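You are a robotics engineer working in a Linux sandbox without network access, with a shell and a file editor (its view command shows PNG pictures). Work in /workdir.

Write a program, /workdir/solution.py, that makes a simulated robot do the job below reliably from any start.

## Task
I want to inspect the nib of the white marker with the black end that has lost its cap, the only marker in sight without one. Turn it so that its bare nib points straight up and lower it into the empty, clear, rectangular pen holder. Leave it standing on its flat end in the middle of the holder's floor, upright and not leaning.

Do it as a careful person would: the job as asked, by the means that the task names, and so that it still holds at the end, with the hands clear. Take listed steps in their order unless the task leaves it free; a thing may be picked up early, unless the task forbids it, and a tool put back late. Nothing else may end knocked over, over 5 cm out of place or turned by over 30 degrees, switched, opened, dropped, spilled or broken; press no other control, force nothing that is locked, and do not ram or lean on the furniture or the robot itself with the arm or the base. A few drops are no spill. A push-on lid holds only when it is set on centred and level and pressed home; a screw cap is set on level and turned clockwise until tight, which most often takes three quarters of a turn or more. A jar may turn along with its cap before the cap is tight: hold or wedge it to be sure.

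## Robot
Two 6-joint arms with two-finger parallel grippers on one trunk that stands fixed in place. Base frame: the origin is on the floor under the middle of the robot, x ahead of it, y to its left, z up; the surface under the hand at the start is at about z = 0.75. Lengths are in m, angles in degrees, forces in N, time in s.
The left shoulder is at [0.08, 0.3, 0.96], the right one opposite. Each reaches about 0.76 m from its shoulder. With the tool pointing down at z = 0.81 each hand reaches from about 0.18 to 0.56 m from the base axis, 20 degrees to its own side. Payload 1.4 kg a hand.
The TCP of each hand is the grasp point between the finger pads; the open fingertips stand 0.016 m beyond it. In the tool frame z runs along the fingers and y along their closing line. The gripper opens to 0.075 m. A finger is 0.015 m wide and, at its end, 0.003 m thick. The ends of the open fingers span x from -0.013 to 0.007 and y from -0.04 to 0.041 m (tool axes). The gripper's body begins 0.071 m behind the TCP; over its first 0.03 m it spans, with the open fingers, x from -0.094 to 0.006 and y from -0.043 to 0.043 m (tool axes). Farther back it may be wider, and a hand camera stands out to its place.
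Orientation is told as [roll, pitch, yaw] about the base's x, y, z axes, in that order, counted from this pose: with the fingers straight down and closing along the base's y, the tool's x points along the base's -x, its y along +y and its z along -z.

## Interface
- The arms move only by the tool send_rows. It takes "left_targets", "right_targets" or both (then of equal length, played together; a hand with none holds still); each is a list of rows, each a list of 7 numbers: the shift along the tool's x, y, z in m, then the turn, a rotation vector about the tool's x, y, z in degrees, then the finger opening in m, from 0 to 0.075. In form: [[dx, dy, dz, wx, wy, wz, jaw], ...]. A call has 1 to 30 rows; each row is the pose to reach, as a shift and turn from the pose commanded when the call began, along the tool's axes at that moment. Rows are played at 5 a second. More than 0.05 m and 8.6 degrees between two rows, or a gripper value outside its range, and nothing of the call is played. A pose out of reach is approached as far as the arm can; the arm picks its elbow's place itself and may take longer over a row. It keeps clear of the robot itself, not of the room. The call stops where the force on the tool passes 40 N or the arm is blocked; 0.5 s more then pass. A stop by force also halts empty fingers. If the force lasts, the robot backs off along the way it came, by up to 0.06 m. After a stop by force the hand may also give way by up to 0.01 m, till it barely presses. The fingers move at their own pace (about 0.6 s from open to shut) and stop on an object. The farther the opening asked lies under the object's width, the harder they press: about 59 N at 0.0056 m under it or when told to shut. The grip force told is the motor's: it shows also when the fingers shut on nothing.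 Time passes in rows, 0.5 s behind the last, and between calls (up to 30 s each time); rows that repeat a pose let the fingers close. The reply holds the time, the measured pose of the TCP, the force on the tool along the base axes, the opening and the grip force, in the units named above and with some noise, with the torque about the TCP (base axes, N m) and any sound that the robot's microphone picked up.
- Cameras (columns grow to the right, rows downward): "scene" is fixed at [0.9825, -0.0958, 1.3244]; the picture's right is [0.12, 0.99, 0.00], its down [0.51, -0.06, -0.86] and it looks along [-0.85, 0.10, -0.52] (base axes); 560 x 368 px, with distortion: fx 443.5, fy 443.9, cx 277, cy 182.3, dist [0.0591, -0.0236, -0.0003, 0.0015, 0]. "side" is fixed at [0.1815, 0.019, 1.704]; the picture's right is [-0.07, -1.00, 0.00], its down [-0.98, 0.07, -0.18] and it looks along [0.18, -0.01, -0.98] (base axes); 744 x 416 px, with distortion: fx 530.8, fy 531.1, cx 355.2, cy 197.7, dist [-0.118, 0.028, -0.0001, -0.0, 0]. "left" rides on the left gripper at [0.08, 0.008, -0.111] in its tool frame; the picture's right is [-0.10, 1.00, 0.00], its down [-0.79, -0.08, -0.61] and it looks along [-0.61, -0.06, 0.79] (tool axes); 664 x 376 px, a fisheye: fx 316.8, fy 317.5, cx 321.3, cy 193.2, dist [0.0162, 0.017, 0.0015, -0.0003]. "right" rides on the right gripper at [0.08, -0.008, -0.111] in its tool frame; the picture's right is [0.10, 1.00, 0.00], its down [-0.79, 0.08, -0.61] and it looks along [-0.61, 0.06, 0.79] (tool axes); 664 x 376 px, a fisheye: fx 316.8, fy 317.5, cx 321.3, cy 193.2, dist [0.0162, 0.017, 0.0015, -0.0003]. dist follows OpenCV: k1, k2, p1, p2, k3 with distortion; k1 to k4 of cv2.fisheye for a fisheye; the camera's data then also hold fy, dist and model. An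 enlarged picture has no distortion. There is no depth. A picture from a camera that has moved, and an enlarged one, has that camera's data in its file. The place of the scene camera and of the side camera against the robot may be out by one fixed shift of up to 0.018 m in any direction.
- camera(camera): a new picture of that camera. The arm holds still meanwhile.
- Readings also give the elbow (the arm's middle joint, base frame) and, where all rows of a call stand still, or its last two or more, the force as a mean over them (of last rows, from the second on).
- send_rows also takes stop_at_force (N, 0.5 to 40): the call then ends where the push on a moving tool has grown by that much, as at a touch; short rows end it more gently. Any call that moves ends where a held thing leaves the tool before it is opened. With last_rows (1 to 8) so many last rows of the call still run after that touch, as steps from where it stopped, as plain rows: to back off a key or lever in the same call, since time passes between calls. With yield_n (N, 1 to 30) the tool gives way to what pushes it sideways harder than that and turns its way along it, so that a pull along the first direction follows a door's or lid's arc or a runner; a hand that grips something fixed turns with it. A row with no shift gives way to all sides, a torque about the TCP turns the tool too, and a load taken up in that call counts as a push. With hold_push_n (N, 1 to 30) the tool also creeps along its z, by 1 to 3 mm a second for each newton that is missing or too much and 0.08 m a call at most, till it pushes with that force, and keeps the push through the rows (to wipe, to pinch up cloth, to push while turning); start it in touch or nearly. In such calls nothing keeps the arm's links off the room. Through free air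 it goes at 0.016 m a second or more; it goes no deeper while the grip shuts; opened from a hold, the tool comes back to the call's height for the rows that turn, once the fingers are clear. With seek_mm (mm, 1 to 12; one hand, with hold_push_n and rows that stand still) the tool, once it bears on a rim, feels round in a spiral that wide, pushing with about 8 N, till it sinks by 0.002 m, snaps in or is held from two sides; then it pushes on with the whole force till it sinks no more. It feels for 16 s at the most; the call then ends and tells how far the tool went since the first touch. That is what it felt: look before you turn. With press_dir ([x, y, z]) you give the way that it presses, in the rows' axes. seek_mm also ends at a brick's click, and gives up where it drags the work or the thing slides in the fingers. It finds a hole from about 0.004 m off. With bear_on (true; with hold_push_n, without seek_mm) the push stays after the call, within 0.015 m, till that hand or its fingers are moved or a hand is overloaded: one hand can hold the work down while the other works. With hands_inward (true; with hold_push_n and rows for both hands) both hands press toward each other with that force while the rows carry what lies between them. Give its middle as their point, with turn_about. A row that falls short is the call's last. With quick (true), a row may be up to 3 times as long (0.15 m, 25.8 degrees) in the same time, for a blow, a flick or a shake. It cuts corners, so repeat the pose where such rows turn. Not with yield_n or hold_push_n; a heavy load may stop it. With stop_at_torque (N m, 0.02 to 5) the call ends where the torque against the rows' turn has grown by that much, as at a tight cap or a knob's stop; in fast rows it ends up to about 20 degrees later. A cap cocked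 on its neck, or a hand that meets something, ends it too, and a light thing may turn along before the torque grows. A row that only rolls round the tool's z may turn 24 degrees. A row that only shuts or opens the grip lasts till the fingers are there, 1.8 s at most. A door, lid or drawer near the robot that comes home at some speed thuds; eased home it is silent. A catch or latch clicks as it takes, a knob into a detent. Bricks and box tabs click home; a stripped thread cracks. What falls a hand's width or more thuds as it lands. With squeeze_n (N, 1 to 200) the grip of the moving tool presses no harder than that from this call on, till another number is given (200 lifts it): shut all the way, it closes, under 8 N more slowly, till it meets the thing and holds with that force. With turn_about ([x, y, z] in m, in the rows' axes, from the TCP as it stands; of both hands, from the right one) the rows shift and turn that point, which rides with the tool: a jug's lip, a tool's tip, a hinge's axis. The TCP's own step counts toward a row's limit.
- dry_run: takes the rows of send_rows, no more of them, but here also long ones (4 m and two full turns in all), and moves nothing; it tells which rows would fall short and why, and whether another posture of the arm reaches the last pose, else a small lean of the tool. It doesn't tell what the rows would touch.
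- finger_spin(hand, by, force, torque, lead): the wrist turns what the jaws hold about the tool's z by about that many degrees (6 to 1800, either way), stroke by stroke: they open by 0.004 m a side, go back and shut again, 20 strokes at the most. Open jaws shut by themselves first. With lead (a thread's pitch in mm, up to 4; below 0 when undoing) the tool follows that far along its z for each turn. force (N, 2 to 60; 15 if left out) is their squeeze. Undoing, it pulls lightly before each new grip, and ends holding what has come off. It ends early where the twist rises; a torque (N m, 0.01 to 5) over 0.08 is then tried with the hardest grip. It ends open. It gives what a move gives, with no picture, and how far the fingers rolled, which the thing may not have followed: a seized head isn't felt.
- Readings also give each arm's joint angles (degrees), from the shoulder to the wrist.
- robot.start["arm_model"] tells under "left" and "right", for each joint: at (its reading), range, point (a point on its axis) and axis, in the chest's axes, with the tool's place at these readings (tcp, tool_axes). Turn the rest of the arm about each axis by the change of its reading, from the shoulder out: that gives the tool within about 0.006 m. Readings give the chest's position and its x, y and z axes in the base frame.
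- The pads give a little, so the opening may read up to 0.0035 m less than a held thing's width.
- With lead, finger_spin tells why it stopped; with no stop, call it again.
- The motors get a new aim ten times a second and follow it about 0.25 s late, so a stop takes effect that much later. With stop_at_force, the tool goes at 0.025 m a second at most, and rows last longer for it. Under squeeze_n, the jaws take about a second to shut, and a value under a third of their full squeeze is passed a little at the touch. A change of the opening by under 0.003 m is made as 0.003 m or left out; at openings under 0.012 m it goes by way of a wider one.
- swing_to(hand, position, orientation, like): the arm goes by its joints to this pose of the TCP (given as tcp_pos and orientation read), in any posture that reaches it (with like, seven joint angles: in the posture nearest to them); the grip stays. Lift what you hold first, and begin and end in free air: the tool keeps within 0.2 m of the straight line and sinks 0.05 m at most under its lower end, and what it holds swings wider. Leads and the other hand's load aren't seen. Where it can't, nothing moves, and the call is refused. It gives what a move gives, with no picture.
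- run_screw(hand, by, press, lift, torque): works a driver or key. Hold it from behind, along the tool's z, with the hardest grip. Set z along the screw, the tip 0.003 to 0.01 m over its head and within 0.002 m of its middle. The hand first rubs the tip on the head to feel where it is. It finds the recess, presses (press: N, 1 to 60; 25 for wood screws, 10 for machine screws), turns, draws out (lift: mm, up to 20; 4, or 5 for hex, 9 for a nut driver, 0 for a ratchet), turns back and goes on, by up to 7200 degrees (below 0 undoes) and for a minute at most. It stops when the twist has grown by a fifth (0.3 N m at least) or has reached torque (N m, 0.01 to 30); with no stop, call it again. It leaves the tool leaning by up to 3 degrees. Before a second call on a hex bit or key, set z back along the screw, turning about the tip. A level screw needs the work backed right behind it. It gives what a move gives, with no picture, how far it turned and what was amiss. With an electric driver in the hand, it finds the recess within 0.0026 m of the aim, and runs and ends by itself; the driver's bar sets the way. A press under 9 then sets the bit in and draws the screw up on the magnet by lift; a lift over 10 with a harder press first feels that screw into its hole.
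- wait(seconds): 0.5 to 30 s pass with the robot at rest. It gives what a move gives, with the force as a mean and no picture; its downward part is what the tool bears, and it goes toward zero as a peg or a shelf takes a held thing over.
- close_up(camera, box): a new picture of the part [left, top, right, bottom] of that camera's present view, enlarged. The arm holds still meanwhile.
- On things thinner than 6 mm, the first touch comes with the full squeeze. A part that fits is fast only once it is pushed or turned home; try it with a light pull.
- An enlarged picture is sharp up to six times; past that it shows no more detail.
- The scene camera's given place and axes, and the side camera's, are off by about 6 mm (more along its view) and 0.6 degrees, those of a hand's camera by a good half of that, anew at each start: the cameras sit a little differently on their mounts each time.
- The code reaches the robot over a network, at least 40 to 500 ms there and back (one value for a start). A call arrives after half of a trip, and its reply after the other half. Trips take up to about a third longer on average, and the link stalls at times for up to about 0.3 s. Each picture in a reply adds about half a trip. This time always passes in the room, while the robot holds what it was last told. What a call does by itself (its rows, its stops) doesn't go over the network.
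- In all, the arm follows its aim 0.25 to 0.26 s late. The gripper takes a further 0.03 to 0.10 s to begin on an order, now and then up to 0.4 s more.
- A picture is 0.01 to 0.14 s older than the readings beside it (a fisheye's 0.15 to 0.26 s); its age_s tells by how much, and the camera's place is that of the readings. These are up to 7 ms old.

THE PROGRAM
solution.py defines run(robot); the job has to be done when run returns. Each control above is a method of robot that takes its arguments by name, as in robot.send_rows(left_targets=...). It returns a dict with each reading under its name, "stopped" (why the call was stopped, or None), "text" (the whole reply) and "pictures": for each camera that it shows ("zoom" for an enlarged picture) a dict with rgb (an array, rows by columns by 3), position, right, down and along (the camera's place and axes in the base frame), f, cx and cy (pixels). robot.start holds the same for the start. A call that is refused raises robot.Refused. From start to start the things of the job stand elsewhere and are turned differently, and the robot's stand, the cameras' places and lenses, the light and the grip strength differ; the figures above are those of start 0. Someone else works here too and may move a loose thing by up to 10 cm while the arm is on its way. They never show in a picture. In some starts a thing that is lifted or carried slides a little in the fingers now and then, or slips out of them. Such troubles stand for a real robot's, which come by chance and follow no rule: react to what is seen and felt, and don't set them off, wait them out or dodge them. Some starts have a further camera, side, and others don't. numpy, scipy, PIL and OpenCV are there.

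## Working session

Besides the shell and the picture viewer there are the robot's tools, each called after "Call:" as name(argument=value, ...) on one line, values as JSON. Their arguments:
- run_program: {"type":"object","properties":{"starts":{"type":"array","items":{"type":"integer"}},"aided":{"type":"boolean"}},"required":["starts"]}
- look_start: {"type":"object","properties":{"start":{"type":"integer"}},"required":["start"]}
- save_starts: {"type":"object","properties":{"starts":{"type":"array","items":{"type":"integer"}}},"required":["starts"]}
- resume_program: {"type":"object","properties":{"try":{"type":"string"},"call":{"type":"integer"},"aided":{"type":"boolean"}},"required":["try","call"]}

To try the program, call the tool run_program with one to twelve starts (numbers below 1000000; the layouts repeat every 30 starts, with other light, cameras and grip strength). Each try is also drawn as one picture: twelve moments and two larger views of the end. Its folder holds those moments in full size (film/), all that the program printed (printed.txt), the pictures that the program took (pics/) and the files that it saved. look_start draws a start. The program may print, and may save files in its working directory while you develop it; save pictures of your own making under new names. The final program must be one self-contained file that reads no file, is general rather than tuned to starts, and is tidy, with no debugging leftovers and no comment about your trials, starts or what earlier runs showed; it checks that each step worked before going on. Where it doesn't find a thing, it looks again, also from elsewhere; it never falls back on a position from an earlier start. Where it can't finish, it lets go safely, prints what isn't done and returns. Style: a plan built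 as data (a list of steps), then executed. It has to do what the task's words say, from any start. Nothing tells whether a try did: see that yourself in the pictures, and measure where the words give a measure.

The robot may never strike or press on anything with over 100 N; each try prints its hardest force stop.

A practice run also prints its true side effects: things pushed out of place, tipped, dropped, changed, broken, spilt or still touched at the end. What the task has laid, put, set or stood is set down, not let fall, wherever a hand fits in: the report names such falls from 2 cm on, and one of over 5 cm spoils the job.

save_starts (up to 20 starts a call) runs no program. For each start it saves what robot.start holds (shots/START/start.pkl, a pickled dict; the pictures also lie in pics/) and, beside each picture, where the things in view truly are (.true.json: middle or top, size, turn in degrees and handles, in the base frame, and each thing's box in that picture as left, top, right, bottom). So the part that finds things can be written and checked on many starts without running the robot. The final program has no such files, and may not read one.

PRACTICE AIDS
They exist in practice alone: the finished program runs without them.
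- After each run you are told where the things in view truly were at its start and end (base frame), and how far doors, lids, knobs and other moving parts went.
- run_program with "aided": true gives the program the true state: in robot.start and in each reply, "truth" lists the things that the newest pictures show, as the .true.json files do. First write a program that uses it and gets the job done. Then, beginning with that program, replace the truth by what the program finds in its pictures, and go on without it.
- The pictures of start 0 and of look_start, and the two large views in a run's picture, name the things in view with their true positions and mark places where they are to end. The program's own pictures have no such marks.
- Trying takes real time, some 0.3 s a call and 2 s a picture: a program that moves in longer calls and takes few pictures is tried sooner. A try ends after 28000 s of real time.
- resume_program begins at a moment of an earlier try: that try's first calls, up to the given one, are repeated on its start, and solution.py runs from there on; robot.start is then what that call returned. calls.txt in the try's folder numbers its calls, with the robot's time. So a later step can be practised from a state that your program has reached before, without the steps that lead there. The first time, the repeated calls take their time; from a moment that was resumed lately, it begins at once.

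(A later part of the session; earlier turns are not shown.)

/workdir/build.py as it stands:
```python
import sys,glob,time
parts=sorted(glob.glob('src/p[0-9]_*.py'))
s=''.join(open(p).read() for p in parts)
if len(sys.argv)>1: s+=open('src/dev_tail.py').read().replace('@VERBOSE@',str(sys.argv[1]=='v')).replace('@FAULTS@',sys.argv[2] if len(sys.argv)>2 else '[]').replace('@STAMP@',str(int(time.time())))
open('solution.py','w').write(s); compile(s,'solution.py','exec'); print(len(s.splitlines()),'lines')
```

```bash
cd /workdir && cat src/p3_arm.py src/p4_robot.py src/p5_plan.py
```

```text
# -------------------------------------------------------------- kinematics

DOWN = frame(np.diag([-1.0, 1.0, -1.0]))
JOINT_MARGIN = 8.0
FINGER_BALLS = np.array([(-1, 1, 8, 8), (-9, 4, -8, 16), (-2, 9, -35, 18), (-32, 6, -34, 19),
                         (-56, 8, -54, 18), (-82, 10, -60, 19), (-2, 12, -58, 17)]) / 1000
BODY_BALLS = np.array([(-16, 24, -74, 27), (-16, -24, -74, 27), (-72, 24, -74, 27), (-72, -24, -74, 27),
                       (-50, 0, -105, 42), (-43, 0, -160, 46), (8, 0, -122, 16), (34, 0, -122, 14),
                       (60, 0, -122, 14), (88, 0, -120, 20)]) / 1000


class Arm:
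    """One arm's joints, and the balls that stand for its bulk. All methods take stacks of postures."""

    def __init__(self, start, side):
        model = start["arm_model"][side]
        chest = frame(orthonormal(start["chest axes"]), start["chest position"])
        self.moving = [i for i, axis in enumerate(model["axis"]) if np.linalg.norm(axis) > 0.5]
        self.rest = np.array(model["at"])[self.moving]
        self.low, self.high = np.array(model["range"])[self.moving].T
        self.points = place(chest, model["point"])[self.moving]
        self.axes = unit(np.array(model["axis"])[self.moving] @ chest[:3, :3].T)
        self.stretch = np.linalg.norm(np.diff(self.points[1:4], axis=0), axis=1).sum()
        self.tool = chest @ frame(orthonormal(model["tool_axes"]), model["tcp"])

    def chain(self, joints):
        pose, points, axes = np.eye(4), [], []
        for i, (point, axis) in enumerate(zip(self.points, self.axes)):
            pose = pose @ shift(point) @ turn(axis, joints[..., i] - self.rest[i]) @ shift(-point)
            points.append(pose[..., :3, :3] @ point + pose[..., :3, 3])
            axes.append(pose[..., :3, :3] @ axis)
        return pose @ self.tool, np.stack(points, -2), np.stack(axes, -2)

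    def solve(self, goals, seed=None):
        """Postures for tool poses, and the degrees each has to spare (negative: out of reach)."""
        joints = np.broadcast_to(self.rest if seed is None else seed, goals.shape[:-2] + (6,)).copy()
        for _ in range(22):
            tool, points, axes = self.chain(joints)
            miss = np.concatenate([(goals - tool)[..., :3, 3], 0.15 * rotvec(goals @ inverse(tool))], -1)
            jacobian = np.concatenate([np.cross(axes, tool[..., None, :3, 3] - points), 0.15 * axes], -1)
            normal = jacobian @ np.swapaxes(jacobian, -1, -2) + 1e-4 * np.eye(6)
            change = np.degrees(np.linalg.solve(normal, jacobian @ miss[..., None])[..., 0])
            change *= 25 / np.maximum(np.abs(change).max(-1, keepdims=True), 25)
            joints = np.clip(joints + change, self.low, self.high)
        slack = self.stretch - np.linalg.norm(points[..., 3, :] - points[..., 1, :], axis=-1)
        spare = np.minimum(np.minimum(joints - self.low, self.high - joints).min(-1) - JOINT_MARGIN, slack / 0.003 - 3)
        return joints, np.where(np.linalg.norm(miss, axis=-1) < 5e-4, spare, -90.0)

    def balls(self, joints, opening, held=None):
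        """Rows of x, y, z and radius, fingers first; held is the marker's pose in the tool frame."""
        tool, points, _ = self.chain(joints)
        finger = FINGER_BALLS + [0, opening / 2, 0, 0]
        local = np.vstack([np.stack([finger, finger * [1, -1, 1, 1]], 1).reshape(-1, 4), BODY_BALLS])
        if held is not None:
            spine = place(held, np.outer(np.linspace(0.008, 0.12, 7), Z))
            local = np.vstack([local, np.c_[spine, np.full(7, 0.011)]])
        centres = [local[:, :3] @ np.swapaxes(tool[..., :3, :3], -1, -2) + tool[..., None, :3, 3]]
        radii = list(local[:, 3])
        for a, b, share, radius in ((4, 4, 0, 0.04), (3, 3, 0, 0.055), (2, 3, 0.7, 0.045), (2, 3, 0.4, 0.045),
                                    (2, 2, 0, 0.065), (1, 2, 0.6, 0.045)):
            centres.append((1 - share) * points[..., a:a + 1, :] + share * points[..., b:b + 1, :])
            radii.append(radius)
        centres = np.concatenate(centres, -2)
        return np.concatenate([centres, np.broadcast_to(np.array(radii)[:, None], centres.shape[:-1] + (1,))], -1)


def gap_between(a, b):
    distance = np.linalg.norm(a[..., :, None, :3] - b[..., None, :, :3], axis=-1)
    return (distance - a[..., :, None, 3] - b[..., None, :, 3]).min((-1, -2))


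def gap_to_desk(balls):
    return (balls[..., 2] - balls[..., 3]).min(-1) - DESK


def gap_to_holder(balls, holder):
    half = np.r_[HOLDER_INSIDE + 0.004, HOLDER_HEIGHT / 2]
    outside = np.abs(place(inverse(holder), balls[..., :3]) - half[2] * Z) - half
    distance = np.linalg.norm(np.maximum(outside, 0), axis=-1) + np.minimum(outside.max(-1), 0)
    return (distance - balls[..., 3]).min(-1)


def gap_to_trunk(balls):
    return (balls[..., :len(BODY_BALLS) + 2 * len(FINGER_BALLS), 0].min(-1) - 0.17)


# ------------------------------------------------------- cameras and hands

Thing = namedtuple("Thing", "name outline guesses reverse enough")
MARKER = Thing("marker", marker_outline, marker_guesses, turn_about(MARKER_MIDDLE, np.pi * X), 0.55)
HOLDER = Thing("pen holder", holder_outline, holder_guesses, turn(Z, 180), 0.55)
MARKER_BASE = MARKER._replace(outline=lambda eye: marker_outline(eye, (-1, 0.075)))


class Setback(Exception):
    """A step did not work out."""


def convincing(thing, fit):
    return fit.seen.mean() > 0.4 and support(fit) >= thing.enough


def bare_nib(fit):
    """Whether the picture shows a neck and nib at one end and a black foot at the other."""
    return min(support(fit, low=0.104), support(fit, high=0.01)) >= 0.55


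class Camera:
    def __init__(self, robot, name, hand=None):
        self.robot, self.name, self.hand = robot, name, hand
        self.first = View(robot.start["pictures"][name])
        self.mount = np.zeros(3)
        if hand:
            self.first_pose = hand.pose
            fit = fit_outline(self.first, finger_outline, hand.pose, 0.004, 0.4)
            if support(fit) > 0.7:
                self.mount = (place(hand.pose @ inverse(fit.pose), fit.middle) - fit.middle) @ self.first.axes
            self.in_tool = inverse(hand.pose) @ frame(self.first.axes, self.first.eye)

    def picture(self):
        return View(self.robot.camera(camera=self.name)["pictures"][self.name], self.mount)

    def close_up(self, points, margin):
        """An enlarged view of these points and a margin round them, or None where they are out of sight."""
        if self.hand:
            points = place(self.first_pose @ inverse(self.hand.pose), points)
        shown = points[self.first.shows(points)]
        if len(shown) < 0.3 * len(points):
            return None
        pixels = self.first.project(shown)
        low, high, size = pixels.min(0), pixels.max(0), self.first.size
        border = margin * self.first.focal[0] / np.linalg.norm(shown.mean(0) - self.first.eye)
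        side = np.minimum((high - low).max() + 2 * border, size)
        corner = np.clip((low + high - side) / 2, 0, size - side)
        box = [int(v) for v in (*corner, *(corner + side))]
        return View(self.robot.close_up(camera=self.name, box=box)["pictures"]["zoom"], self.mount)

    def track(self, thing, guess, doubt):
        """The thing's pose if it shows within about doubt of guess, else None."""
        view = self.close_up(place(guess, thing.outline(X).points), 0.008 + doubt)
        fit = view and fit_widely(view, thing.outline, guess, doubt)
        return fit.pose if fit and convincing(thing, fit) else None

    def search(self, thing):
        """The thing's pose if it shows anywhere on the desk, else None."""
        view = self.picture()
        fits = [fit_outline(view, thing.outline, guess, 0.008, 5) for guess in thing.guesses(view)]
        tried = []
        for rough in sorted(fits, key=support, reverse=True):
            if support(rough) < 0.6 * thing.enough or any(np.linalg.norm(rough.middle - t) < 0.025 for t in tried):
                continue
            tried.append(rough.middle)
            view = self.close_up(place(rough.pose, rough.outline.points), 0.025)
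            if view:
                fit = max((fit_outline(view, thing.outline, pose, 0.008, 4)
                           for pose in (rough.pose, rough.pose @ thing.reverse)), key=support)
                if convincing(thing, fit) and (thing is HOLDER or bare_nib(fit)):
                    return fit.pose
        return None


class Hand:
    """One arm's motion. pose is where it reads, aim where it was last sent, held the marker in its tool frame."""

    def __init__(self, robot, side):
        self.robot, self.side, self.arm = robot, side, Arm(robot.start, side)
        self.inward = 1 if side == "right" else -1
        self.read(robot.start)
        self.aim, self.jaw, self.held = self.pose, FULLY_OPEN, None
        self.camera = Camera(robot, side, self)

    def read(self, reply):
        axes = Rotation.from_euler("xyz", reply[self.side + "_orientation"], degrees=True).as_matrix()
        self.pose = frame(axes, reply[self.side + "_tcp_pos"]) @ DOWN
        self.joints = np.array(reply[self.side + "_joint angles"])[self.arm.moving]
        self.width = reply[self.side + "_grip_width"]

    def balls(self):
        return self.arm.balls(self.joints, self.width, self.held)

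    def gripping(self):
        return self.jaw == 0 and 0.008 < self.width < 2 * MARKER_RADIUS + 0.004

    def play(self, poses, **options):
        for first in range(0, len(poses), 30):
            part = np.array(poses[first:first + 30])
            rows = [[*step[:3, 3], *np.degrees(rotvec(step)), self.jaw] for step in inverse(self.aim) @ part]
            reply = self.robot.send_rows(**{self.side + "_targets": rows}, **options)
            self.read(reply)
            distance, angle = apart(self.pose, part[-1])
            arrived = not reply["stopped"] and distance < 0.035 and angle < 10
            self.aim = part[-1] if arrived else self.pose
            if self.held is not None and not self.gripping():
                raise Setback("the marker slipped out of the fingers")
            if not arrived:
                raise Setback(f"the {self.side} arm stopped short ({reply['stopped'] or 'out of reach'})")

    def glide(self, goal, stride=0.015):
        """Go straight toward goal, leading it by as much as the soft joints now trail."""
        lead = inverse(self.pose) @ self.aim
        distance, angle = apart(lead, np.eye(4))
        end = goal @ blend(np.eye(4), lead, 1 / max(1, distance / 0.016, angle / 4))
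        distance, angle = apart(self.aim, end)
        count = int(max(distance / stride, angle / (300 * stride))) + 1
        self.play([blend(self.aim, end, (i + 1) / count) for i in range(count)] + [end])

    def settle(self, goal, tolerance, stride=0.015, tries=5):
        for _ in range(tries):
            self.glide(goal, stride)
            distance, angle = apart(self.pose, goal)
            if distance < tolerance and angle < 500 * tolerance:
                break

    def nudge(self, by, stride):
        """Shift without drifting aside: where the joints reverse, their lag changes sides too."""
        start = self.aim
        if (self.aim - self.pose)[:3, 3] @ by < 0 and apart(self.aim, self.pose)[0] < 0.014:
            start = self.pose @ inverse(self.aim) @ self.pose
        count = int(np.linalg.norm(by) / stride) + 1
        self.play([shift(by * min(i + 1, count) / count) @ start for i in range(count + 1)])

    def sweep(self, postures):
        """Follow a fine series of postures, in rows as long as is gentle."""
        tools = self.arm.chain(postures)[0]
        rows = [self.aim]
        for tool, following in zip(tools, tools[1:]):
            distance, angle = apart(rows[-1], following)
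            if distance > 0.028 or angle > 6.5:
                rows.append(tool)
        self.play(rows[1:] + [tools[-1]] * 2)
        if apart(self.pose, self.aim)[0] > 0.02:
            self.aim = self.pose

    def open_to(self, opening):
        self.jaw, self.held = opening, None
        self.play([self.aim] * 2)

    def shut(self):
        self.jaw = 0.0
        self.play([self.aim] * 6, squeeze_n=SQUEEZE)
        if not self.gripping():
            raise Setback(f"the {self.side} fingers did not close on the barrel")

    def put_down(self):
        """Sink till the marker bears on something, and let go of it."""
        for _ in range(30):
            before = self.pose[2, 3]
            self.nudge(-0.006 * Z, 0.004)
            if before - self.pose[2, 3] < 0.001 and self.pose[2, 3] - self.aim[2, 3] > 0.01:
                break
        self.open_to(RELEASE_OPENING)
        self.nudge(0.06 * Z, 0.008)


# ---------------------------------------------------------------- planning

SQUEEZE = 30
APPROACH_OPENING = 0.045
RELEASE_OPENING = 0.03
PICK_OUTLOOK = shift([0.04, 0, -0.08])
STAND_OFF = shift(-0.08 * Z)
HOVER = HOLDER_HEIGHT + 0.025
PARKED = np.array([0.0, 5.0, 85.0, 60.0, 90.0, 0.0])
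SLANTS = (30, 52)

GripStyle = namedtuple("GripStyle", "flip heights leans rolls")
HANDY_GRIPS = [GripStyle(0, (0.028, 0.046), (-5, 20), (-20, 20)), GripStyle(180, (0.028, 0.046), (-20, 3), (-20, 20))]
OTHER_GRIPS = [GripStyle(flip, (0.012, 0.095), (-35, 35), (-35, 35)) for flip in (0, 180)]


def lower_grip(height, lean, roll, flip):
    """The tool in the lying marker's frame, from above, its fingertips just clear of the desk."""
    depth = 0.005 - 0.0065 * np.abs(np.sin(np.radians(lean))) - 0.012 * np.abs(np.sin(np.radians(roll)))
    return turn(Z, roll) @ shift(vector(-depth, 0, height)) @ turn(Y, -90 - lean) @ turn(Z, flip) @ shift(-0.016 * Z)


def upper_grip(slant):
    """The tool in the marker's frame, on the barrel's upper end, slanting so that its camera sees the barrel."""
    return shift([-0.004, 0, 0.099]) @ turn(Y, -slant) @ DOWN


def optimise(rate, *ranges):
    """Random search. rate gives margins (1: ample, below 0: impossible) and a cost; None if nothing is possible."""
    rng = np.random.default_rng(0)
    low, high = np.array(ranges, float).T
    samples = rng.uniform(low, high, (40 * len(ranges) ** 2, len(ranges)))
    for spread in (0.15, 0.07, 0.03, 0.0):
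        margins, cost = rate(*samples.T)
        margin = np.minimum(np.min(margins, 0), 1)
        order = np.argsort(-np.where(margin > 0, 10 + margin - cost, margin))
        best, possible = samples[order[0]], margin[order[0]] > 0
        samples = np.repeat(samples[order[:8]], 6 * len(ranges), 0)
        samples[1:] = np.clip(samples[1:] + rng.normal(size=samples[1:].shape) * (high - low) * spread, low, high)
    return best if possible else None


def plan_pick(hand, marker, holder, style):
    """A grip on the lying marker, in its frame."""
    def rate(height, lean, roll):
        tool = marker @ lower_grip(height, lean, roll, style.flip)
        margins = []
        for pose in (tool, tool @ PICK_OUTLOOK):
            joints, spare = hand.arm.solve(pose)
            balls = hand.arm.balls(joints, APPROACH_OPENING)
            margins += [spare / 8, (gap_to_holder(balls, holder) - 0.008) / 0.02,
                        (gap_to_desk(balls[:, 2 * len(FINGER_BALLS):]) - 0.015) / 0.01]
        return margins, np.abs(lean) / 40 + np.abs(roll) / 30 + np.abs(height - 0.042) / 0.03

    best = optimise(rate, style.heights, style.leans, style.rolls)
    return None if best is None else lower_grip(*best, style.flip)


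def plan_put(hand, home, holder):
    """A tool pose with the held marker just over the desk near home: lying if the grip allows it, else standing."""
    rest = lying((0, 0), 0) if abs(hand.held[2, 2]) < 0.65 else shift(DESK * Z)

    def marker(x, y, veer):
        spot = place(home, MARKER_MIDDLE) * [1, 1, 0] + vector(x, y, 0.025)
        return shift(spot) @ turn(Z, heading(home[:3, 2]) + veer) @ rest

    def rate(x, y, veer):
        joints, spare = hand.arm.solve(marker(x, y, veer) @ inverse(hand.held))
        gap = gap_to_holder(hand.arm.balls(joints, FULLY_OPEN, hand.held), holder)
        return [spare / 8, (gap - 0.015) / 0.04], np.hypot(x, y) / 0.2 + np.abs(veer) / 200

    best = optimise(rate, (-0.03, 0.05), (-0.12, 0.12), (-180, 180))
    return None if best is None else marker(*best) @ inverse(hand.held)


def plan_stand(hand, holder, slants):
    """The slant of the upper grip and the way the hand faces while it lowers the marker."""
    def rate(slant, facing):
        margins = []
        for height in (HOLDER_FLOOR, HOVER):
            tool = shift(place(holder, height * Z)) @ turn(Z, facing) @ upper_grip(slant)
            margins.append(hand.arm.solve(tool)[1] / 8)
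        skew = np.abs(np.sin(np.radians(2 * (facing - heading(holder[:3, 0])))))
        return margins, np.abs(slant - 36) / 60 + 0.1 * skew + np.abs(facing - 25 * hand.inward) / 150

    return optimise(rate, slants, (-75, 75))


def plan_hand_over(giver, taker, slant, holder):
    """The giver's tool pose, and the marker's pose spun to suit the taker."""
    def poses(x, y, z, roll, pitch, giver_spin, taker_spin):
        marker = shift(vector(x, y, z)) @ turn(X, roll) @ turn(Y, pitch) @ shift(-MARKER_MIDDLE)
        return marker @ turn(Z, giver_spin) @ inverse(giver.held), marker @ turn(Z, taker_spin)

    def rate(x, y, z, roll, pitch, *spins):
        tool, marker = poses(x, y, z, roll, pitch, *spins)
        margins, bulk = [], []
        for hand, pose in ((giver, tool), (taker, marker @ upper_grip(slant))):
            joints, spare = hand.arm.solve(pose)
            bulk.append(hand.arm.balls(joints, 0.04))
            margins += [spare / 8, hand.arm.solve(pose @ STAND_OFF, joints)[1] / 4,
                        (gap_to_desk(bulk[-1]) - 0.035) / 0.02, (gap_to_holder(bulk[-1], holder) - 0.035) / 0.02]
        margins.append((gap_between(*bulk) - 0.012) / 0.02)
        return margins, (z - 0.85) / 0.3 + np.hypot(roll, pitch) / 200 + np.abs(x - 0.48) / 0.4

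    best = optimise(rate, (0.4, 0.53), (-0.16, 0.16), (0.85, 0.97), (-50, 50), (-50, 50), (-180, 180), (-110, 110))
    return None if best is None else poses(*best)


def plan_view(hand, target, facing, holder, others):
    """A posture from which the hand's camera looks down on target, facing about this way."""
    def pose(veer, dip, distance, nod, roll):
        level = frame(np.array([Y, Z, X]).T)
        sight = shift(target) @ turn(Z, facing + veer) @ turn(Y, dip) @ shift(vector(-distance, 0, 0)) @ level
        return sight @ turn(Z, roll) @ turn(X, -nod) @ inverse(hand.camera.in_tool)

    def rate(veer, dip, distance, nod, roll):
        joints, spare = hand.arm.solve(pose(veer, dip, distance, nod, roll))
        balls = hand.arm.balls(joints, FULLY_OPEN, hand.held)
        gaps = np.minimum(np.minimum(gap_to_desk(balls), gap_to_holder(balls, holder)), gap_between(balls, others))
        cost = (veer / 50) ** 2 + (dip / 80) ** 2 + distance / 0.4 + (roll / 100) ** 2
        return [spare / 4, (gaps - 0.04) / 0.015], cost

    best = optimise(rate, (-60, 60), (22, 65), (0.2, 0.42), (6, 18), (-30, 30))
    return None if best is None else hand.arm.solve(pose(*best))[0]


def plan_route(hand, goal, holder, others):
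    """A fine series of postures to goal that keeps clear of desk, holder, trunk and other arm."""
    start = hand.arm.solve(hand.aim, hand.joints)[0]
    rng = np.random.default_rng(0)

    def curves(bends, count):
        t = np.linspace(0, 1, count)[:, None]
        bulge = 3 * t * (1 - t) * ((1 - t) * bends[:, None, 0] + t * bends[:, None, 1])
        return np.clip(start + t * (goal - start) + bulge, hand.arm.low + 6, hand.arm.high - 6)

    bends, count = np.zeros((1, 2, 6)), 25
    for spread in (0, 20, 20, 10, 5):
        bends = np.concatenate([bends, bends[:1] + rng.normal(size=(80 * (spread > 0), 2, 6)) * spread])
        paths = curves(bends, count)
        balls = hand.arm.balls(paths, max(hand.jaw, hand.width), hand.held)
        gaps = np.stack([gap_to_desk(balls), gap_to_holder(balls, holder), gap_to_holder(balls, shift(0.03 * Z) @ holder),
                         gap_to_trunk(balls), gap_between(balls, others)], -1)
        ramp = np.linspace(0, 0.08, count)[:, None]
        wanted = np.minimum(0.045, np.minimum(gaps[:, :1] + ramp, gaps[:, -1:] + ramp[::-1]))
        lack = np.maximum(wanted - gaps, 0).max((1, 2))
        best = np.argmin(lack + 2e-5 * np.abs(np.diff(paths, axis=1)).sum((1, 2)))
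        bends = bends[best:best + 1]
        if lack[best] < 0.004:
            break
    if lack[best] > 0.02:
        raise Setback(f"no clear way for the {hand.side} arm")
    return curves(bends, 300)[0]
```

```bash
cd /workdir && cat src/p6_steps.py
```

```text
# ------------------------------------------------------------------- steps

class Job:
    """What is known so far, and the moves and looks that the steps share."""

    def __init__(self, robot):
        self.robot = robot
        self.hands = self.picker, self.setter = Hand(robot, "left"), Hand(robot, "right")
        self.fixed = [Camera(robot, name) for name in ("side", "scene") if name in robot.start["pictures"]]
        self.holder = shift(-Z)
        self.marker = self.home = self.grip = self.relative = None
        self.holder_in = {}

    def other(self, hand):
        return self.hands[hand is self.hands[0]]

    def take_stock(self):
        """Let things come to rest, and feel which hand still has the marker."""
        reply = self.robot.wait(seconds=1.5)
        for hand in self.hands:
            hand.read(reply)
            if not hand.gripping():
                hand.held = None

    def travel(self, hand, joints):
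        hand.sweep(plan_route(hand, joints, self.holder, self.other(hand).balls()))

    def reach(self, hand, pose):
        joints, spare = hand.arm.solve(pose)
        if spare < -3:
            raise Setback(f"the {hand.side} arm cannot reach")
        self.travel(hand, joints)

    def park(self, hand):
        if np.abs(hand.joints - PARKED).max() > 3:
            self.travel(hand, PARKED)

    def rise(self, hand):
        """Go straight up till the hand and its load are clear of desk and holder."""
        for _ in range(4):
            if min(gap_to_desk(hand.balls()), gap_to_holder(hand.balls(), self.holder)) < 0.03:
                hand.nudge(0.04 * Z, 0.007)

    def put_aside(self, hand):
        pose = plan_put(hand, self.home, self.holder)
        if pose is not None:
            self.reach(hand, pose)
        hand.put_down()

    def cameras(self):
        """Every camera as it stands, then again with the free hands out of the way or over parts of the desk."""
        free = [hand for hand in self.hands if hand.held is None]
        yield from self.fixed + [hand.camera for hand in free]
        for hand in free:
            self.park(hand)
        yield from self.fixed
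        for spot, hand in product(((0.48, 0.1), (0.48, -0.15), (0.5, 0.35), (0.5, -0.38)), free):
            facing = heading(np.array(spot) - hand.arm.points[0, :2])
            joints = plan_view(hand, (*spot, DESK + 0.1), facing, self.holder, self.other(hand).balls())
            if joints is not None:
                self.travel(hand, joints)
                yield hand.camera
                self.park(hand)

    def find(self, thing):
        for camera in self.cameras():
            pose = camera.search(thing)
            if pose is not None:
                return pose
        raise Setback(f"the {thing.name} is nowhere to be seen")

    def follow_holder(self, *nearby):
        """See where the holder stands now; hidden from all cameras, it is taken to have stayed."""
        cameras = [*nearby, *self.fixed[::-1]]
        tracked = (camera.track(HOLDER, self.holder, 0.04) for camera in cameras)
        found = (camera.search(HOLDER) for camera in self.fixed)
        self.holder = levelled(next((pose for pose in chain(tracked, found) if pose is not None), self.holder))

    def close_in(self, hand):
        """Steer the open fingers onto the marker, looking again at each stage, and shut them."""
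        marker = self.marker
        for doubt, back in ((0.05, 0.04), (0.015, 0.015), (0.01, 0), (0.008, 0), (0.008, 0), (0.008, 0)):
            seen = hand.camera.track(MARKER, marker, doubt)
            if seen is None:
                raise Setback(f"the marker is not where the {hand.side} hand expected it")
            marker = along_axis(marker, seen[:3, 3], seen[:3, 2])
            miss = inverse(hand.pose) @ marker @ self.grip
            if np.all(np.abs(miss[:3, 3]) < (0.003, 0.004, 0.0025)) and apart(miss, np.eye(4))[1] < 5:
                hand.shut()
                hand.held = inverse(hand.pose) @ marker
                return
            balls = hand.arm.balls(hand.arm.solve(marker @ self.grip, hand.joints)[0], hand.jaw)
            if min(gap_to_holder(balls, self.holder), gap_to_desk(balls)) < -0.008:
                raise Setback("there is no room for the fingers where the marker seems to be")
            hand.settle(marker @ self.grip @ shift(-back * Z), 0.002 + back / 10, 0.006 + back / 4, tries=3)
        raise Setback(f"the {hand.side} hand could not be steered onto the marker")

    def check_grip(self, hand):
        """See how the marker sits in the fingers now; it may have slid or swivelled between them."""
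        for swivel in (0, -14, 14, -28, 28):
            guess = hand.pose @ turn(Y, swivel) @ hand.held
            seen = hand.camera.track(MARKER, guess, 0.02)
            if seen is not None:
                hand.held = inverse(hand.pose) @ along_axis(guess, seen[:3, 3], seen[:3, 2])
                return
        raise Setback(f"the marker does not show in the {hand.side} hand")

    def sighting(self, camera, doubt):
        """The marker's foot and lean in the holder's frame, or None unless the camera shows both things."""
        own = camera.hand is self.setter
        thing = MARKER if own or self.setter.held is None else MARKER_BASE
        holder = self.setter.pose @ self.setter.held @ inverse(self.relative) if own else self.holder_in[camera]
        points = np.vstack([HOLDER.outline().points, place(self.relative, thing.outline(X).points)])
        view = camera.close_up(place(holder, points), 0.006 + doubt)
        if view is None:
            return None
        holder_fit = fit_widely(view, HOLDER.outline, holder, doubt if own else 0.008)
        if self.relative[2, 3] < HOLDER_HEIGHT / 2:
            view.maps *= WALL_DIMMING
        marker_fit = fit_widely(view, thing.outline, (holder if own else holder_fit.pose) @ self.relative,
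                                0.008 if own else doubt)
        if not (convincing(HOLDER, holder_fit) and convincing(thing, marker_fit)):
            return None
        return against(marker_fit, holder_fit, view.eye)

    def sight(self, doubt):
        """Measure the marker against the holder with every camera that shows both."""
        cameras = [*self.holder_in] + [self.setter.camera] * (self.setter.held is not None)
        estimates = [s for s in (self.sighting(camera, doubt) for camera in cameras) if s]
        if not estimates:
            raise Setback("no camera shows the marker with the pen holder")
        expected = np.r_[self.relative[:3, 3], self.relative[:2, 2]], np.diag([doubt / 2] * 3 + [5 * doubt] * 2) ** 2
        *foot, lean_x, lean_y = fuse(estimates + [expected])
        self.relative = along_axis(self.relative, foot, [lean_x, lean_y, np.sqrt(1 - lean_x ** 2 - lean_y ** 2)])

    def lined_up(self, offset, lean):
        """Whether the marker's foot is this near to the holder's axis, and it leans no more than this."""
        return np.linalg.norm(self.relative[:2, 3]) < offset and angle_between(self.relative[:3, 2], Z) < lean

    def stand_at(self, height, tolerance):
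        """Bring the marker upright onto the holder's axis, its foot at this height over the desk."""
        hand = self.setter
        axes = turn(Z, heading(self.holder[:3, 0]))
        holder = shift((hand.pose @ hand.held - axes @ self.relative)[:3, 3]) @ axes
        held = inverse(hand.pose) @ holder @ self.relative
        hand.settle(holder @ along_axis(self.relative, height * Z, Z) @ inverse(held), tolerance, 0.01)
        self.relative = inverse(holder) @ hand.pose @ held


def make_room(job):
    for hand in sorted(job.hands, key=lambda hand: hand.held is not None):
        if hand.held is None:
            if hand.jaw == 0 and hand.width > 0.002:
                hand.open_to(RELEASE_OPENING)
            if gap_between(hand.balls(), job.other(hand).balls()) < 0.02:
                hand.glide(hand.pose @ STAND_OFF)
        job.rise(hand)
    for hand in job.hands:
        if hand.held is None:
            hand.jaw = FULLY_OPEN
            job.park(hand)


def find_holder(job):
    job.holder = levelled(job.find(HOLDER))


def find_marker(job):
    marker = job.find(MARKER)
    job.marker = lying(place(marker, MARKER_MIDDLE), heading(marker[:3, 2]))
    if job.home is None:
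        job.home = job.marker


def choose_grip(job):
    """Best is the hand on the marker's side, near the flat end; any other grip serves to lay it down afresh."""
    hands = job.hands if job.marker[1, 3] > job.holder[1, 3] else job.hands[::-1]
    able = [hand for hand in hands if plan_stand(job.other(hand), job.holder, SLANTS) is not None]
    if not able:
        raise Setback("the pen holder is out of reach")
    for hand, style in chain(product(able, HANDY_GRIPS), product(hands, OTHER_GRIPS)):
        job.grip = plan_pick(hand, job.marker, job.holder, style)
        if job.grip is not None:
            job.picker, job.setter = hand, job.other(hand)
            return
    raise Setback("neither hand can get at the marker")


def pick_up(job):
    hand = job.picker
    hand.jaw = APPROACH_OPENING
    job.reach(hand, job.marker @ job.grip @ PICK_OUTLOOK)
    job.follow_holder(hand.camera)
    job.close_in(hand)
    hand.nudge(0.045 * Z, 0.01)


def turn_upright(job):
    job.check_grip(job.picker)
    job.follow_holder()
    stand = plan_stand(job.setter, job.holder, SLANTS)
    meeting = None if stand is None else plan_hand_over(job.picker, job.setter, stand[0], job.holder)
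    job.park(job.setter)
    if meeting is None:
        job.put_aside(job.picker)
        raise Setback("the hands cannot meet with this grip, so the marker was laid down again")
    job.reach(job.picker, meeting[0])
    job.marker, job.grip = meeting[1], upper_grip(stand[0])


def hand_over(job):
    giver, taker = job.picker, job.setter
    job.check_grip(giver)
    job.follow_holder()
    marker = giver.pose @ giver.held
    job.marker = along_axis(job.marker, marker[:3, 3], marker[:3, 2])
    taker.jaw = APPROACH_OPENING
    job.reach(taker, job.marker @ job.grip @ STAND_OFF)
    job.close_in(taker)
    giver.open_to(APPROACH_OPENING)
    giver.glide(giver.pose @ STAND_OFF)
    giver.jaw = FULLY_OPEN
    job.park(giver)


def carry_over(job):
    hand = job.setter
    job.check_grip(hand)
    job.follow_holder()
    stand = plan_stand(hand, job.holder, [angle_between(hand.held[:3, 2], -Z)] * 2)
    if stand is None:
        raise Setback("the pen holder is out of reach")
    job.relative = shift(HOVER * Z) @ turn(Z, stand[1] - heading(job.holder[:3, 0]))
    job.reach(hand, job.holder @ job.relative @ inverse(hand.held))


def watch_holder(job):
    watcher, setter = job.picker, job.setter
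    path = shift(np.outer([0, HOLDER_FLOOR - HOVER], Z)) @ setter.pose
    bulk = setter.arm.balls(setter.arm.solve(path, setter.joints)[0], RELEASE_OPENING).reshape(-1, 4)
    facing = heading(setter.pose[:3, 2]) + 90 * watcher.inward
    joints = plan_view(watcher, place(job.holder, 0.075 * Z), facing, job.holder, bulk)
    if joints is None:
        raise Setback("there is no room to watch the pen holder")
    job.travel(watcher, joints)
    job.holder_in = {}
    for camera in [watcher.camera] + [c for c in job.fixed if angle_between(c.first.eye - job.holder[:3, 3], Z) > 30]:
        seen = camera.track(HOLDER, job.holder, 0.06 if camera.hand else 0.04)
        if seen is not None:
            job.holder_in[camera] = seen
    if watcher.camera not in job.holder_in:
        raise Setback("the pen holder is not where it was")
    job.sight(0.04)


def lower(job):
    for height, offset, lean in ((HOVER, 0.005, 3), (0.08, 0.005, 3), (0.04, 0.004, 2), (0.016, 0.0025, 1.5)):
        for _ in range(6):
            job.stand_at(height, offset * 0.6)
            job.sight(0.01)
            if job.lined_up(offset, lean):
                break
        else:
            raise Setback("the marker could not be lined up with the pen holder")


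def set_down(job):
    hand = job.setter
    for _ in range(5):
        before = hand.pose
        hand.nudge((HOLDER_FLOOR - 0.0007 - job.relative[2, 3]) * Z, 0.003)
        job.relative = shift((hand.pose - before)[:3, 3] @ job.holder[:3, :3]) @ job.relative
        job.sight(0.008)
        if not job.lined_up(0.005, 2.5):
            raise Setback("the marker came down off the middle or leaning")
        if job.relative[2, 3] < HOLDER_FLOOR + 0.001:
            return
    raise Setback("the marker does not reach the holder's floor")


def let_go(job):
    hand = job.setter
    for opening in (0.021, RELEASE_OPENING):
        hand.open_to(opening)
    hand.nudge(0.07 * Z, 0.006)
    job.park(hand)


def inspect(job):
    job.sight(0.008)
    if not job.lined_up(0.007, 3):
        raise Setback("the marker is off the middle or leaning")


def withdraw(job):
    job.park(job.picker)


def put_marker_aside(job):
    for hand in job.hands:
        if hand.held is not None:
            job.put_aside(hand)


# -------------------------------------------------------------------- plan

Step = namedtuple("Step", "goal action tries", defaults=[4])
REGROUP = [Step("take the hands back", make_room)]
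FETCH = [Step("find the pen holder", find_holder, tries=2),
         Step("find the marker without a cap", find_marker, tries=2),
         Step("choose a hand and a grip", choose_grip, tries=2),
         Step("pick the marker up", pick_up, tries=6)]
TURN = [Step("turn it nib up", turn_upright),
        Step("take it by its upper end", hand_over)]
STAND = [Step("carry it over the pen holder", carry_over),
         Step("watch from the side", watch_holder),
         Step("lower it into the pen holder", lower),
         Step("stand it on the holder's floor", set_down),
         Step("let go", let_go),
         Step("see that it stands upright in the middle", inspect),
         Step("move the hands clear", withdraw)]
GIVE_UP = REGROUP + [Step("put the marker aside", put_marker_aside)] + REGROUP


def build_plan(job):
    """The steps that remain, by which hand has the marker."""
    if job.setter.held is not None:
        return STAND
    if job.picker.held is not None:
        return TURN + STAND
    return FETCH + TURN + STAND


def execute(job, plan):
    """Carry out the steps in order, and return those that are left undone."""
    for index, step in enumerate(plan):
        try:
            step.action(job)
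        except (Setback, job.robot.Refused) as trouble:
            print(f"Could not {step.goal}: {trouble}.")
            job.take_stock()
            return plan[index:]
    return []


def run(robot):
    job, failed = Job(robot), []
    plan = build_plan(job)
    while undone := execute(job, plan):
        failed.append(undone[0])
        if failed.count(undone[0]) >= undone[0].tries:
            for step in GIVE_UP:
                execute(job, [step])
            print("Not done: " + "; ".join(step.goal for step in undone) + ".")
            return
        plan = REGROUP + build_plan(job)
    print("The marker stands nib up in the middle of the pen holder.")
```

```bash
cd /workdir && cat src/dev_tail.py
```

```text
# ================= development only =================
import time, pickle
np.set_printoptions(precision=1, suppress=True, linewidth=200)
DEV = dict(truth={}, clock=0, n=0, cam=None, log=[], fits=[], last=None)
VERBOSE = @VERBOSE@; SAVE = True; DRY = False
_logf = open('dev.txt', 'w')
def say(*a, loud=False):
    s = ' '.join(str(x) for x in a)
    _logf.write(f"[{DEV['clock']:.0f} c{DEV['n']}] {s}\n"); _logf.flush()
    if loud or VERBOSE: _print(f"[{DEV['clock']:.0f} c{DEV['n']}]", s)
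class Wrap:
    def __init__(s, r):
        s.r = r; s.start = r.start; s.Refused = r.Refused; s.note(r.start)
    def note(s, x):
        for t in x.get('truth') or []: DEV['truth'][t['name']] = dict(t, n=DEV['n'])
        DEV['clock'] = x.get('clock', DEV['clock'])
    def __getattr__(s, k):
        f = getattr(s.r, k)
        def g(**kw):
            if k == 'send_rows' and DRY:
                y = s.r.dry_run(**{a: b for a, b in kw.items() if a.endswith('targets')}); DEV['n'] += 1
                _logf.write('      DRY ' + ' | '.join(l for l in y['text'].split('\n') if l and not l.startswith(('left_', 'right_', 'clock', 'chest')))[:600] + '\n')
            if k == 'send_rows' and DEV.get('drop') and DEV['drop'](kw):
                DEV['drop'] = None; rows = list(kw.values())[0]; j = RNG.integers(len(rows) // 4, max(len(rows) * 3 // 4, 1)) if len(rows) > 4 else 0
                key = list(kw)[0]; kw = {key: [r for r in rows[:j]] + [rows[j][:6] + [0.028]] * 3 + [rows[j]] * 6}; say('FAULT drop at row', j, 'of', len(rows), loud=True)
                x = f(**kw); DEV['n'] += 1; s.note(x); return dict(x, stopped='injected')
            x = f(**kw); DEV['n'] += 1; s.note(x)
            if k == 'send_rows':
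                side = 'left' if 'left_targets' in kw else 'right'
                _logf.write(f"    c{DEV['n']} {side} rows {len(kw[side+'_targets'])} pos {np.array(x[side+'_tcp_pos'])*1000} w {x[side+'_grip_width']*1000:.1f} F {np.array(x[side+'_ft_force'])} q {np.delete(x[side+'_joint angles'], 2)}\n")
                extra = [l for l in x['text'].split('\n') if l and not l.startswith(('left_', 'right_', 'clock', 'chest', 'left joints allow', 'right joints allow'))]
                if extra: _logf.write('      ' + ' | '.join(extra)[:300] + '\n')
                if x['stopped']: say('STOPPED', x['stopped'], loud=True)
            elif k != 'wait':
                DEV['cam'] = kw.get('camera'); p = list(x['pictures'].values())[0]; DEV['pic'] = p; DEV['im'] = None
            return x
        return g
_fit = fit_widely
def fit_widely(view, model, pose, doubt):
    t0 = time.time(); f = _fit(view, model, pose, doubt)
    kind = 'H' if model is holder_outline else 'M' if model is marker_outline else 'B'
    d = f.pose @ inverse(pose)
    if SAVE:
        cv2.imwrite(f"z{DEV['n']:03d}.png", DEV['pic']['rgb'][..., ::-1])
        DEV['fits'].append(dict(n=DEV['n'], step=DEV.get('step'), cam=DEV['cam'], kind=kind, guess=pose, doubt=doubt, pose=f.pose, sup=support(f), eye=view.eye, truth={k: v for k, v in DEV['truth'].items() if k in ('black dry-wipe marker', 'pen holder')}, pic={k: v for k, v in DEV['pic'].items() if k != 'rgb'}))
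        pickle.dump(DEV['fits'], open('fits.pkl', 'wb'))
    _logf.write(f"      fit c{DEV['n']} {DEV['cam']} {kind} sup {support(f):.2f} seen {f.seen.mean():.2f} moved {(f.middle - place(inverse(d), f.middle))*1000} {np.degrees(rotvec(d))} t {time.time()-t0:.1f}" + (f" nib {support(f, low=0.104):.2f} foot {support(f, high=0.01):.2f}" if kind != 'H' else '') + '\n')
    if DEV['im'] is None: DEV['im'] = np.ascontiguousarray(DEV['pic']['rgb'][..., ::-1])
    for u, s in zip(view.project(place(f.pose, f.outline.points)), f.support):
        if np.all(np.abs(u) < 3000): cv2.circle(DEV['im'], (int(u[0]*16), int(u[1]*16)), 24, (0, 200, 0) if s > .4 else (0, 0, 255), -1, cv2.LINE_AA, 4)
    cv2.imwrite(f"o{DEV['n']:03d}_{DEV['cam']}.jpg", DEV['im'])
    return f
_search = Camera.search
def search(s, thing):
    r = _search(s, thing); say('  search', s.name, thing.name, None if r is None else f"{place(r, 0.055*Z)*1000} z {r[:3,2]*100} yaw {heading(r[:3,0]):.0f}")
    return r
Camera.search = search
def true_line():
    m, h = DEV['truth'].get('black dry-wipe marker'), DEV['truth'].get('pen holder')
    if not m or not h: return ''
    return f"TRUE mid {place(inverse(shift([*h['centre'][:2], DESK]) @ turn(Z, h['yaw'])), m['centre'])*1000} tilt {m.get('tilt')} hyaw {h['yaw']} (c{m['n']})"
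_sighting = Job.sighting
def sighting(s, camera, slack):
    r = _sighting(s, camera, slack)
    say('   ', camera.name, None if r is None else f"mid {(r[0][:3] + 0.064*np.r_[r[0][3:], 1])*1000} axis {np.degrees(r[0][3:])} sd {np.sqrt(np.diag(r[1]))*[1e3,1e3,1e3,57,57]}")
    return r
Job.sighting = sighting
_sight = Job.sight
def sight(s, slack):
    p = s.relative
    _sight(s, slack); r = s.relative
    say(f"sight foot {r[:3,3]*1000} (pred {p[:3,3]*1000}) mid {place(r, 0.064*Z)*1000} axis {np.degrees(r[:2,2])} (pred {np.degrees(p[:2,2])})", true_line())
Job.sight = sight
_play = Hand.play
def play(s, poses, **k):
    q, sp = s.arm.solve(np.array(poses), s.joints)
    _logf.write(f"      want pos {poses[-1][:3,3]*1000} q {q[-1]} range {q.min(0)} {q.max(0)}\n")
    _play(s, poses, **k)
Hand.play = play
_settle = Hand.settle
def settle(s, goal, *a, **k):
    n = DEV['n']; _settle(s, goal, *a, **k)
    say(f"  settle {s.side} calls {DEV['n']-n} miss {(s.pose-goal)[:3,3]*1000} {apart(s.pose, goal)[1]:.1f} lead {(s.aim-s.pose)[:3,3]*1000}")
Hand.settle = settle
_grip = Job.check_grip
def check_grip(s, hand):
    _grip(s, hand); say(f"held {hand.side} foot {hand.held[:3,3]*1000} axis {hand.held[:3,2]*100} w {hand.width*1000:.1f}")
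Job.check_grip = check_grip
FAULTS = @FAULTS@
def _jolt(d):
    a = RNG.uniform(0, 2 * np.pi); return np.array([np.cos(a), np.sin(a), 0]) * RNG.uniform(0.3, 1) * d
def _before(name, job):
    F = DEV.get('fault')
    if not F or F[1] != name: return
    kind = F[0]
    if kind != 'slide': DEV['fault'] = None
    if kind == 'marker':
        j = _jolt(.1); job.marker = shift(j) @ turn_about(place(job.marker, MARKER_MIDDLE), Z * RNG.uniform(-.5, .5)) @ job.marker; say('FAULT marker', j * 1000, loud=True)
    if kind == 'holder':
        j = _jolt(.1); job.holder = shift(j) @ job.holder @ turn(Z, RNG.uniform(-25, 25)); say('FAULT holder', j * 1000, loud=True)
    if kind == 'drop':
        DEV['drop'] = lambda kw: list(kw.values())[0][0][6] == 0 and len(list(kw.values())[0]) > 2 and 'squeeze_n' not in kw and (len(F) < 3 or job.relative[2, 3] < F[2])
    if kind == 'slide':
        DEV['slid'] = turn(Y, F[2]) ; DEV['grip0'] = job.grip; job.grip = shift(F[3] * Z) @ job.grip @ DEV['slid']; say('FAULT slide', F, loud=True)
def _after(name, job):
    F = DEV.get('fault')
    if F and F[0] == 'slide' and F[1] == name:
        DEV['fault'] = None; h = job.picker if name == 'pick_up' else job.setter; h.held = inverse(DEV['grip0']); job.grip = DEV['grip0']
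def _traced(f):
    def g(job):
        say('==', f.__name__); DEV['step'] = f.__name__; _before(f.__name__, job); f(job); _after(f.__name__, job)
    g.__name__ = f.__name__
    return g
for _l in (REGROUP, FETCH, TURN, STAND): _l[:] = [s._replace(action=_traced(s.action)) for s in _l]
_print = print
def print(*a):
    _logf.write('PRINT ' + ' '.join(map(str, a)) + '\n'); _logf.flush(); _print(*a)
_run = run
def run(robot):
    global RNG
    seed = int(np.asarray(robot.start['pictures']['scene']['rgb'], np.int64).sum()); RNG = np.random.default_rng(seed)
    if FAULTS:
        import os, glob
        k = 0
        try:
            while True:
                try: os.close(os.open(f'/tmp/fault_@STAMP@_{k}', os.O_CREAT | os.O_EXCL)); break
                except FileExistsError: k += 1
        except OSError: k = seed
        DEV['fault'] = FAULTS[k % len(FAULTS)]; say('fault', k, DEV['fault'], loud=True)
    _run(Wrap(robot)); say('end', true_line(), loud=True)
```

```bash
cd /workdir && python3 build.py q
```

```text
1332 lines
```

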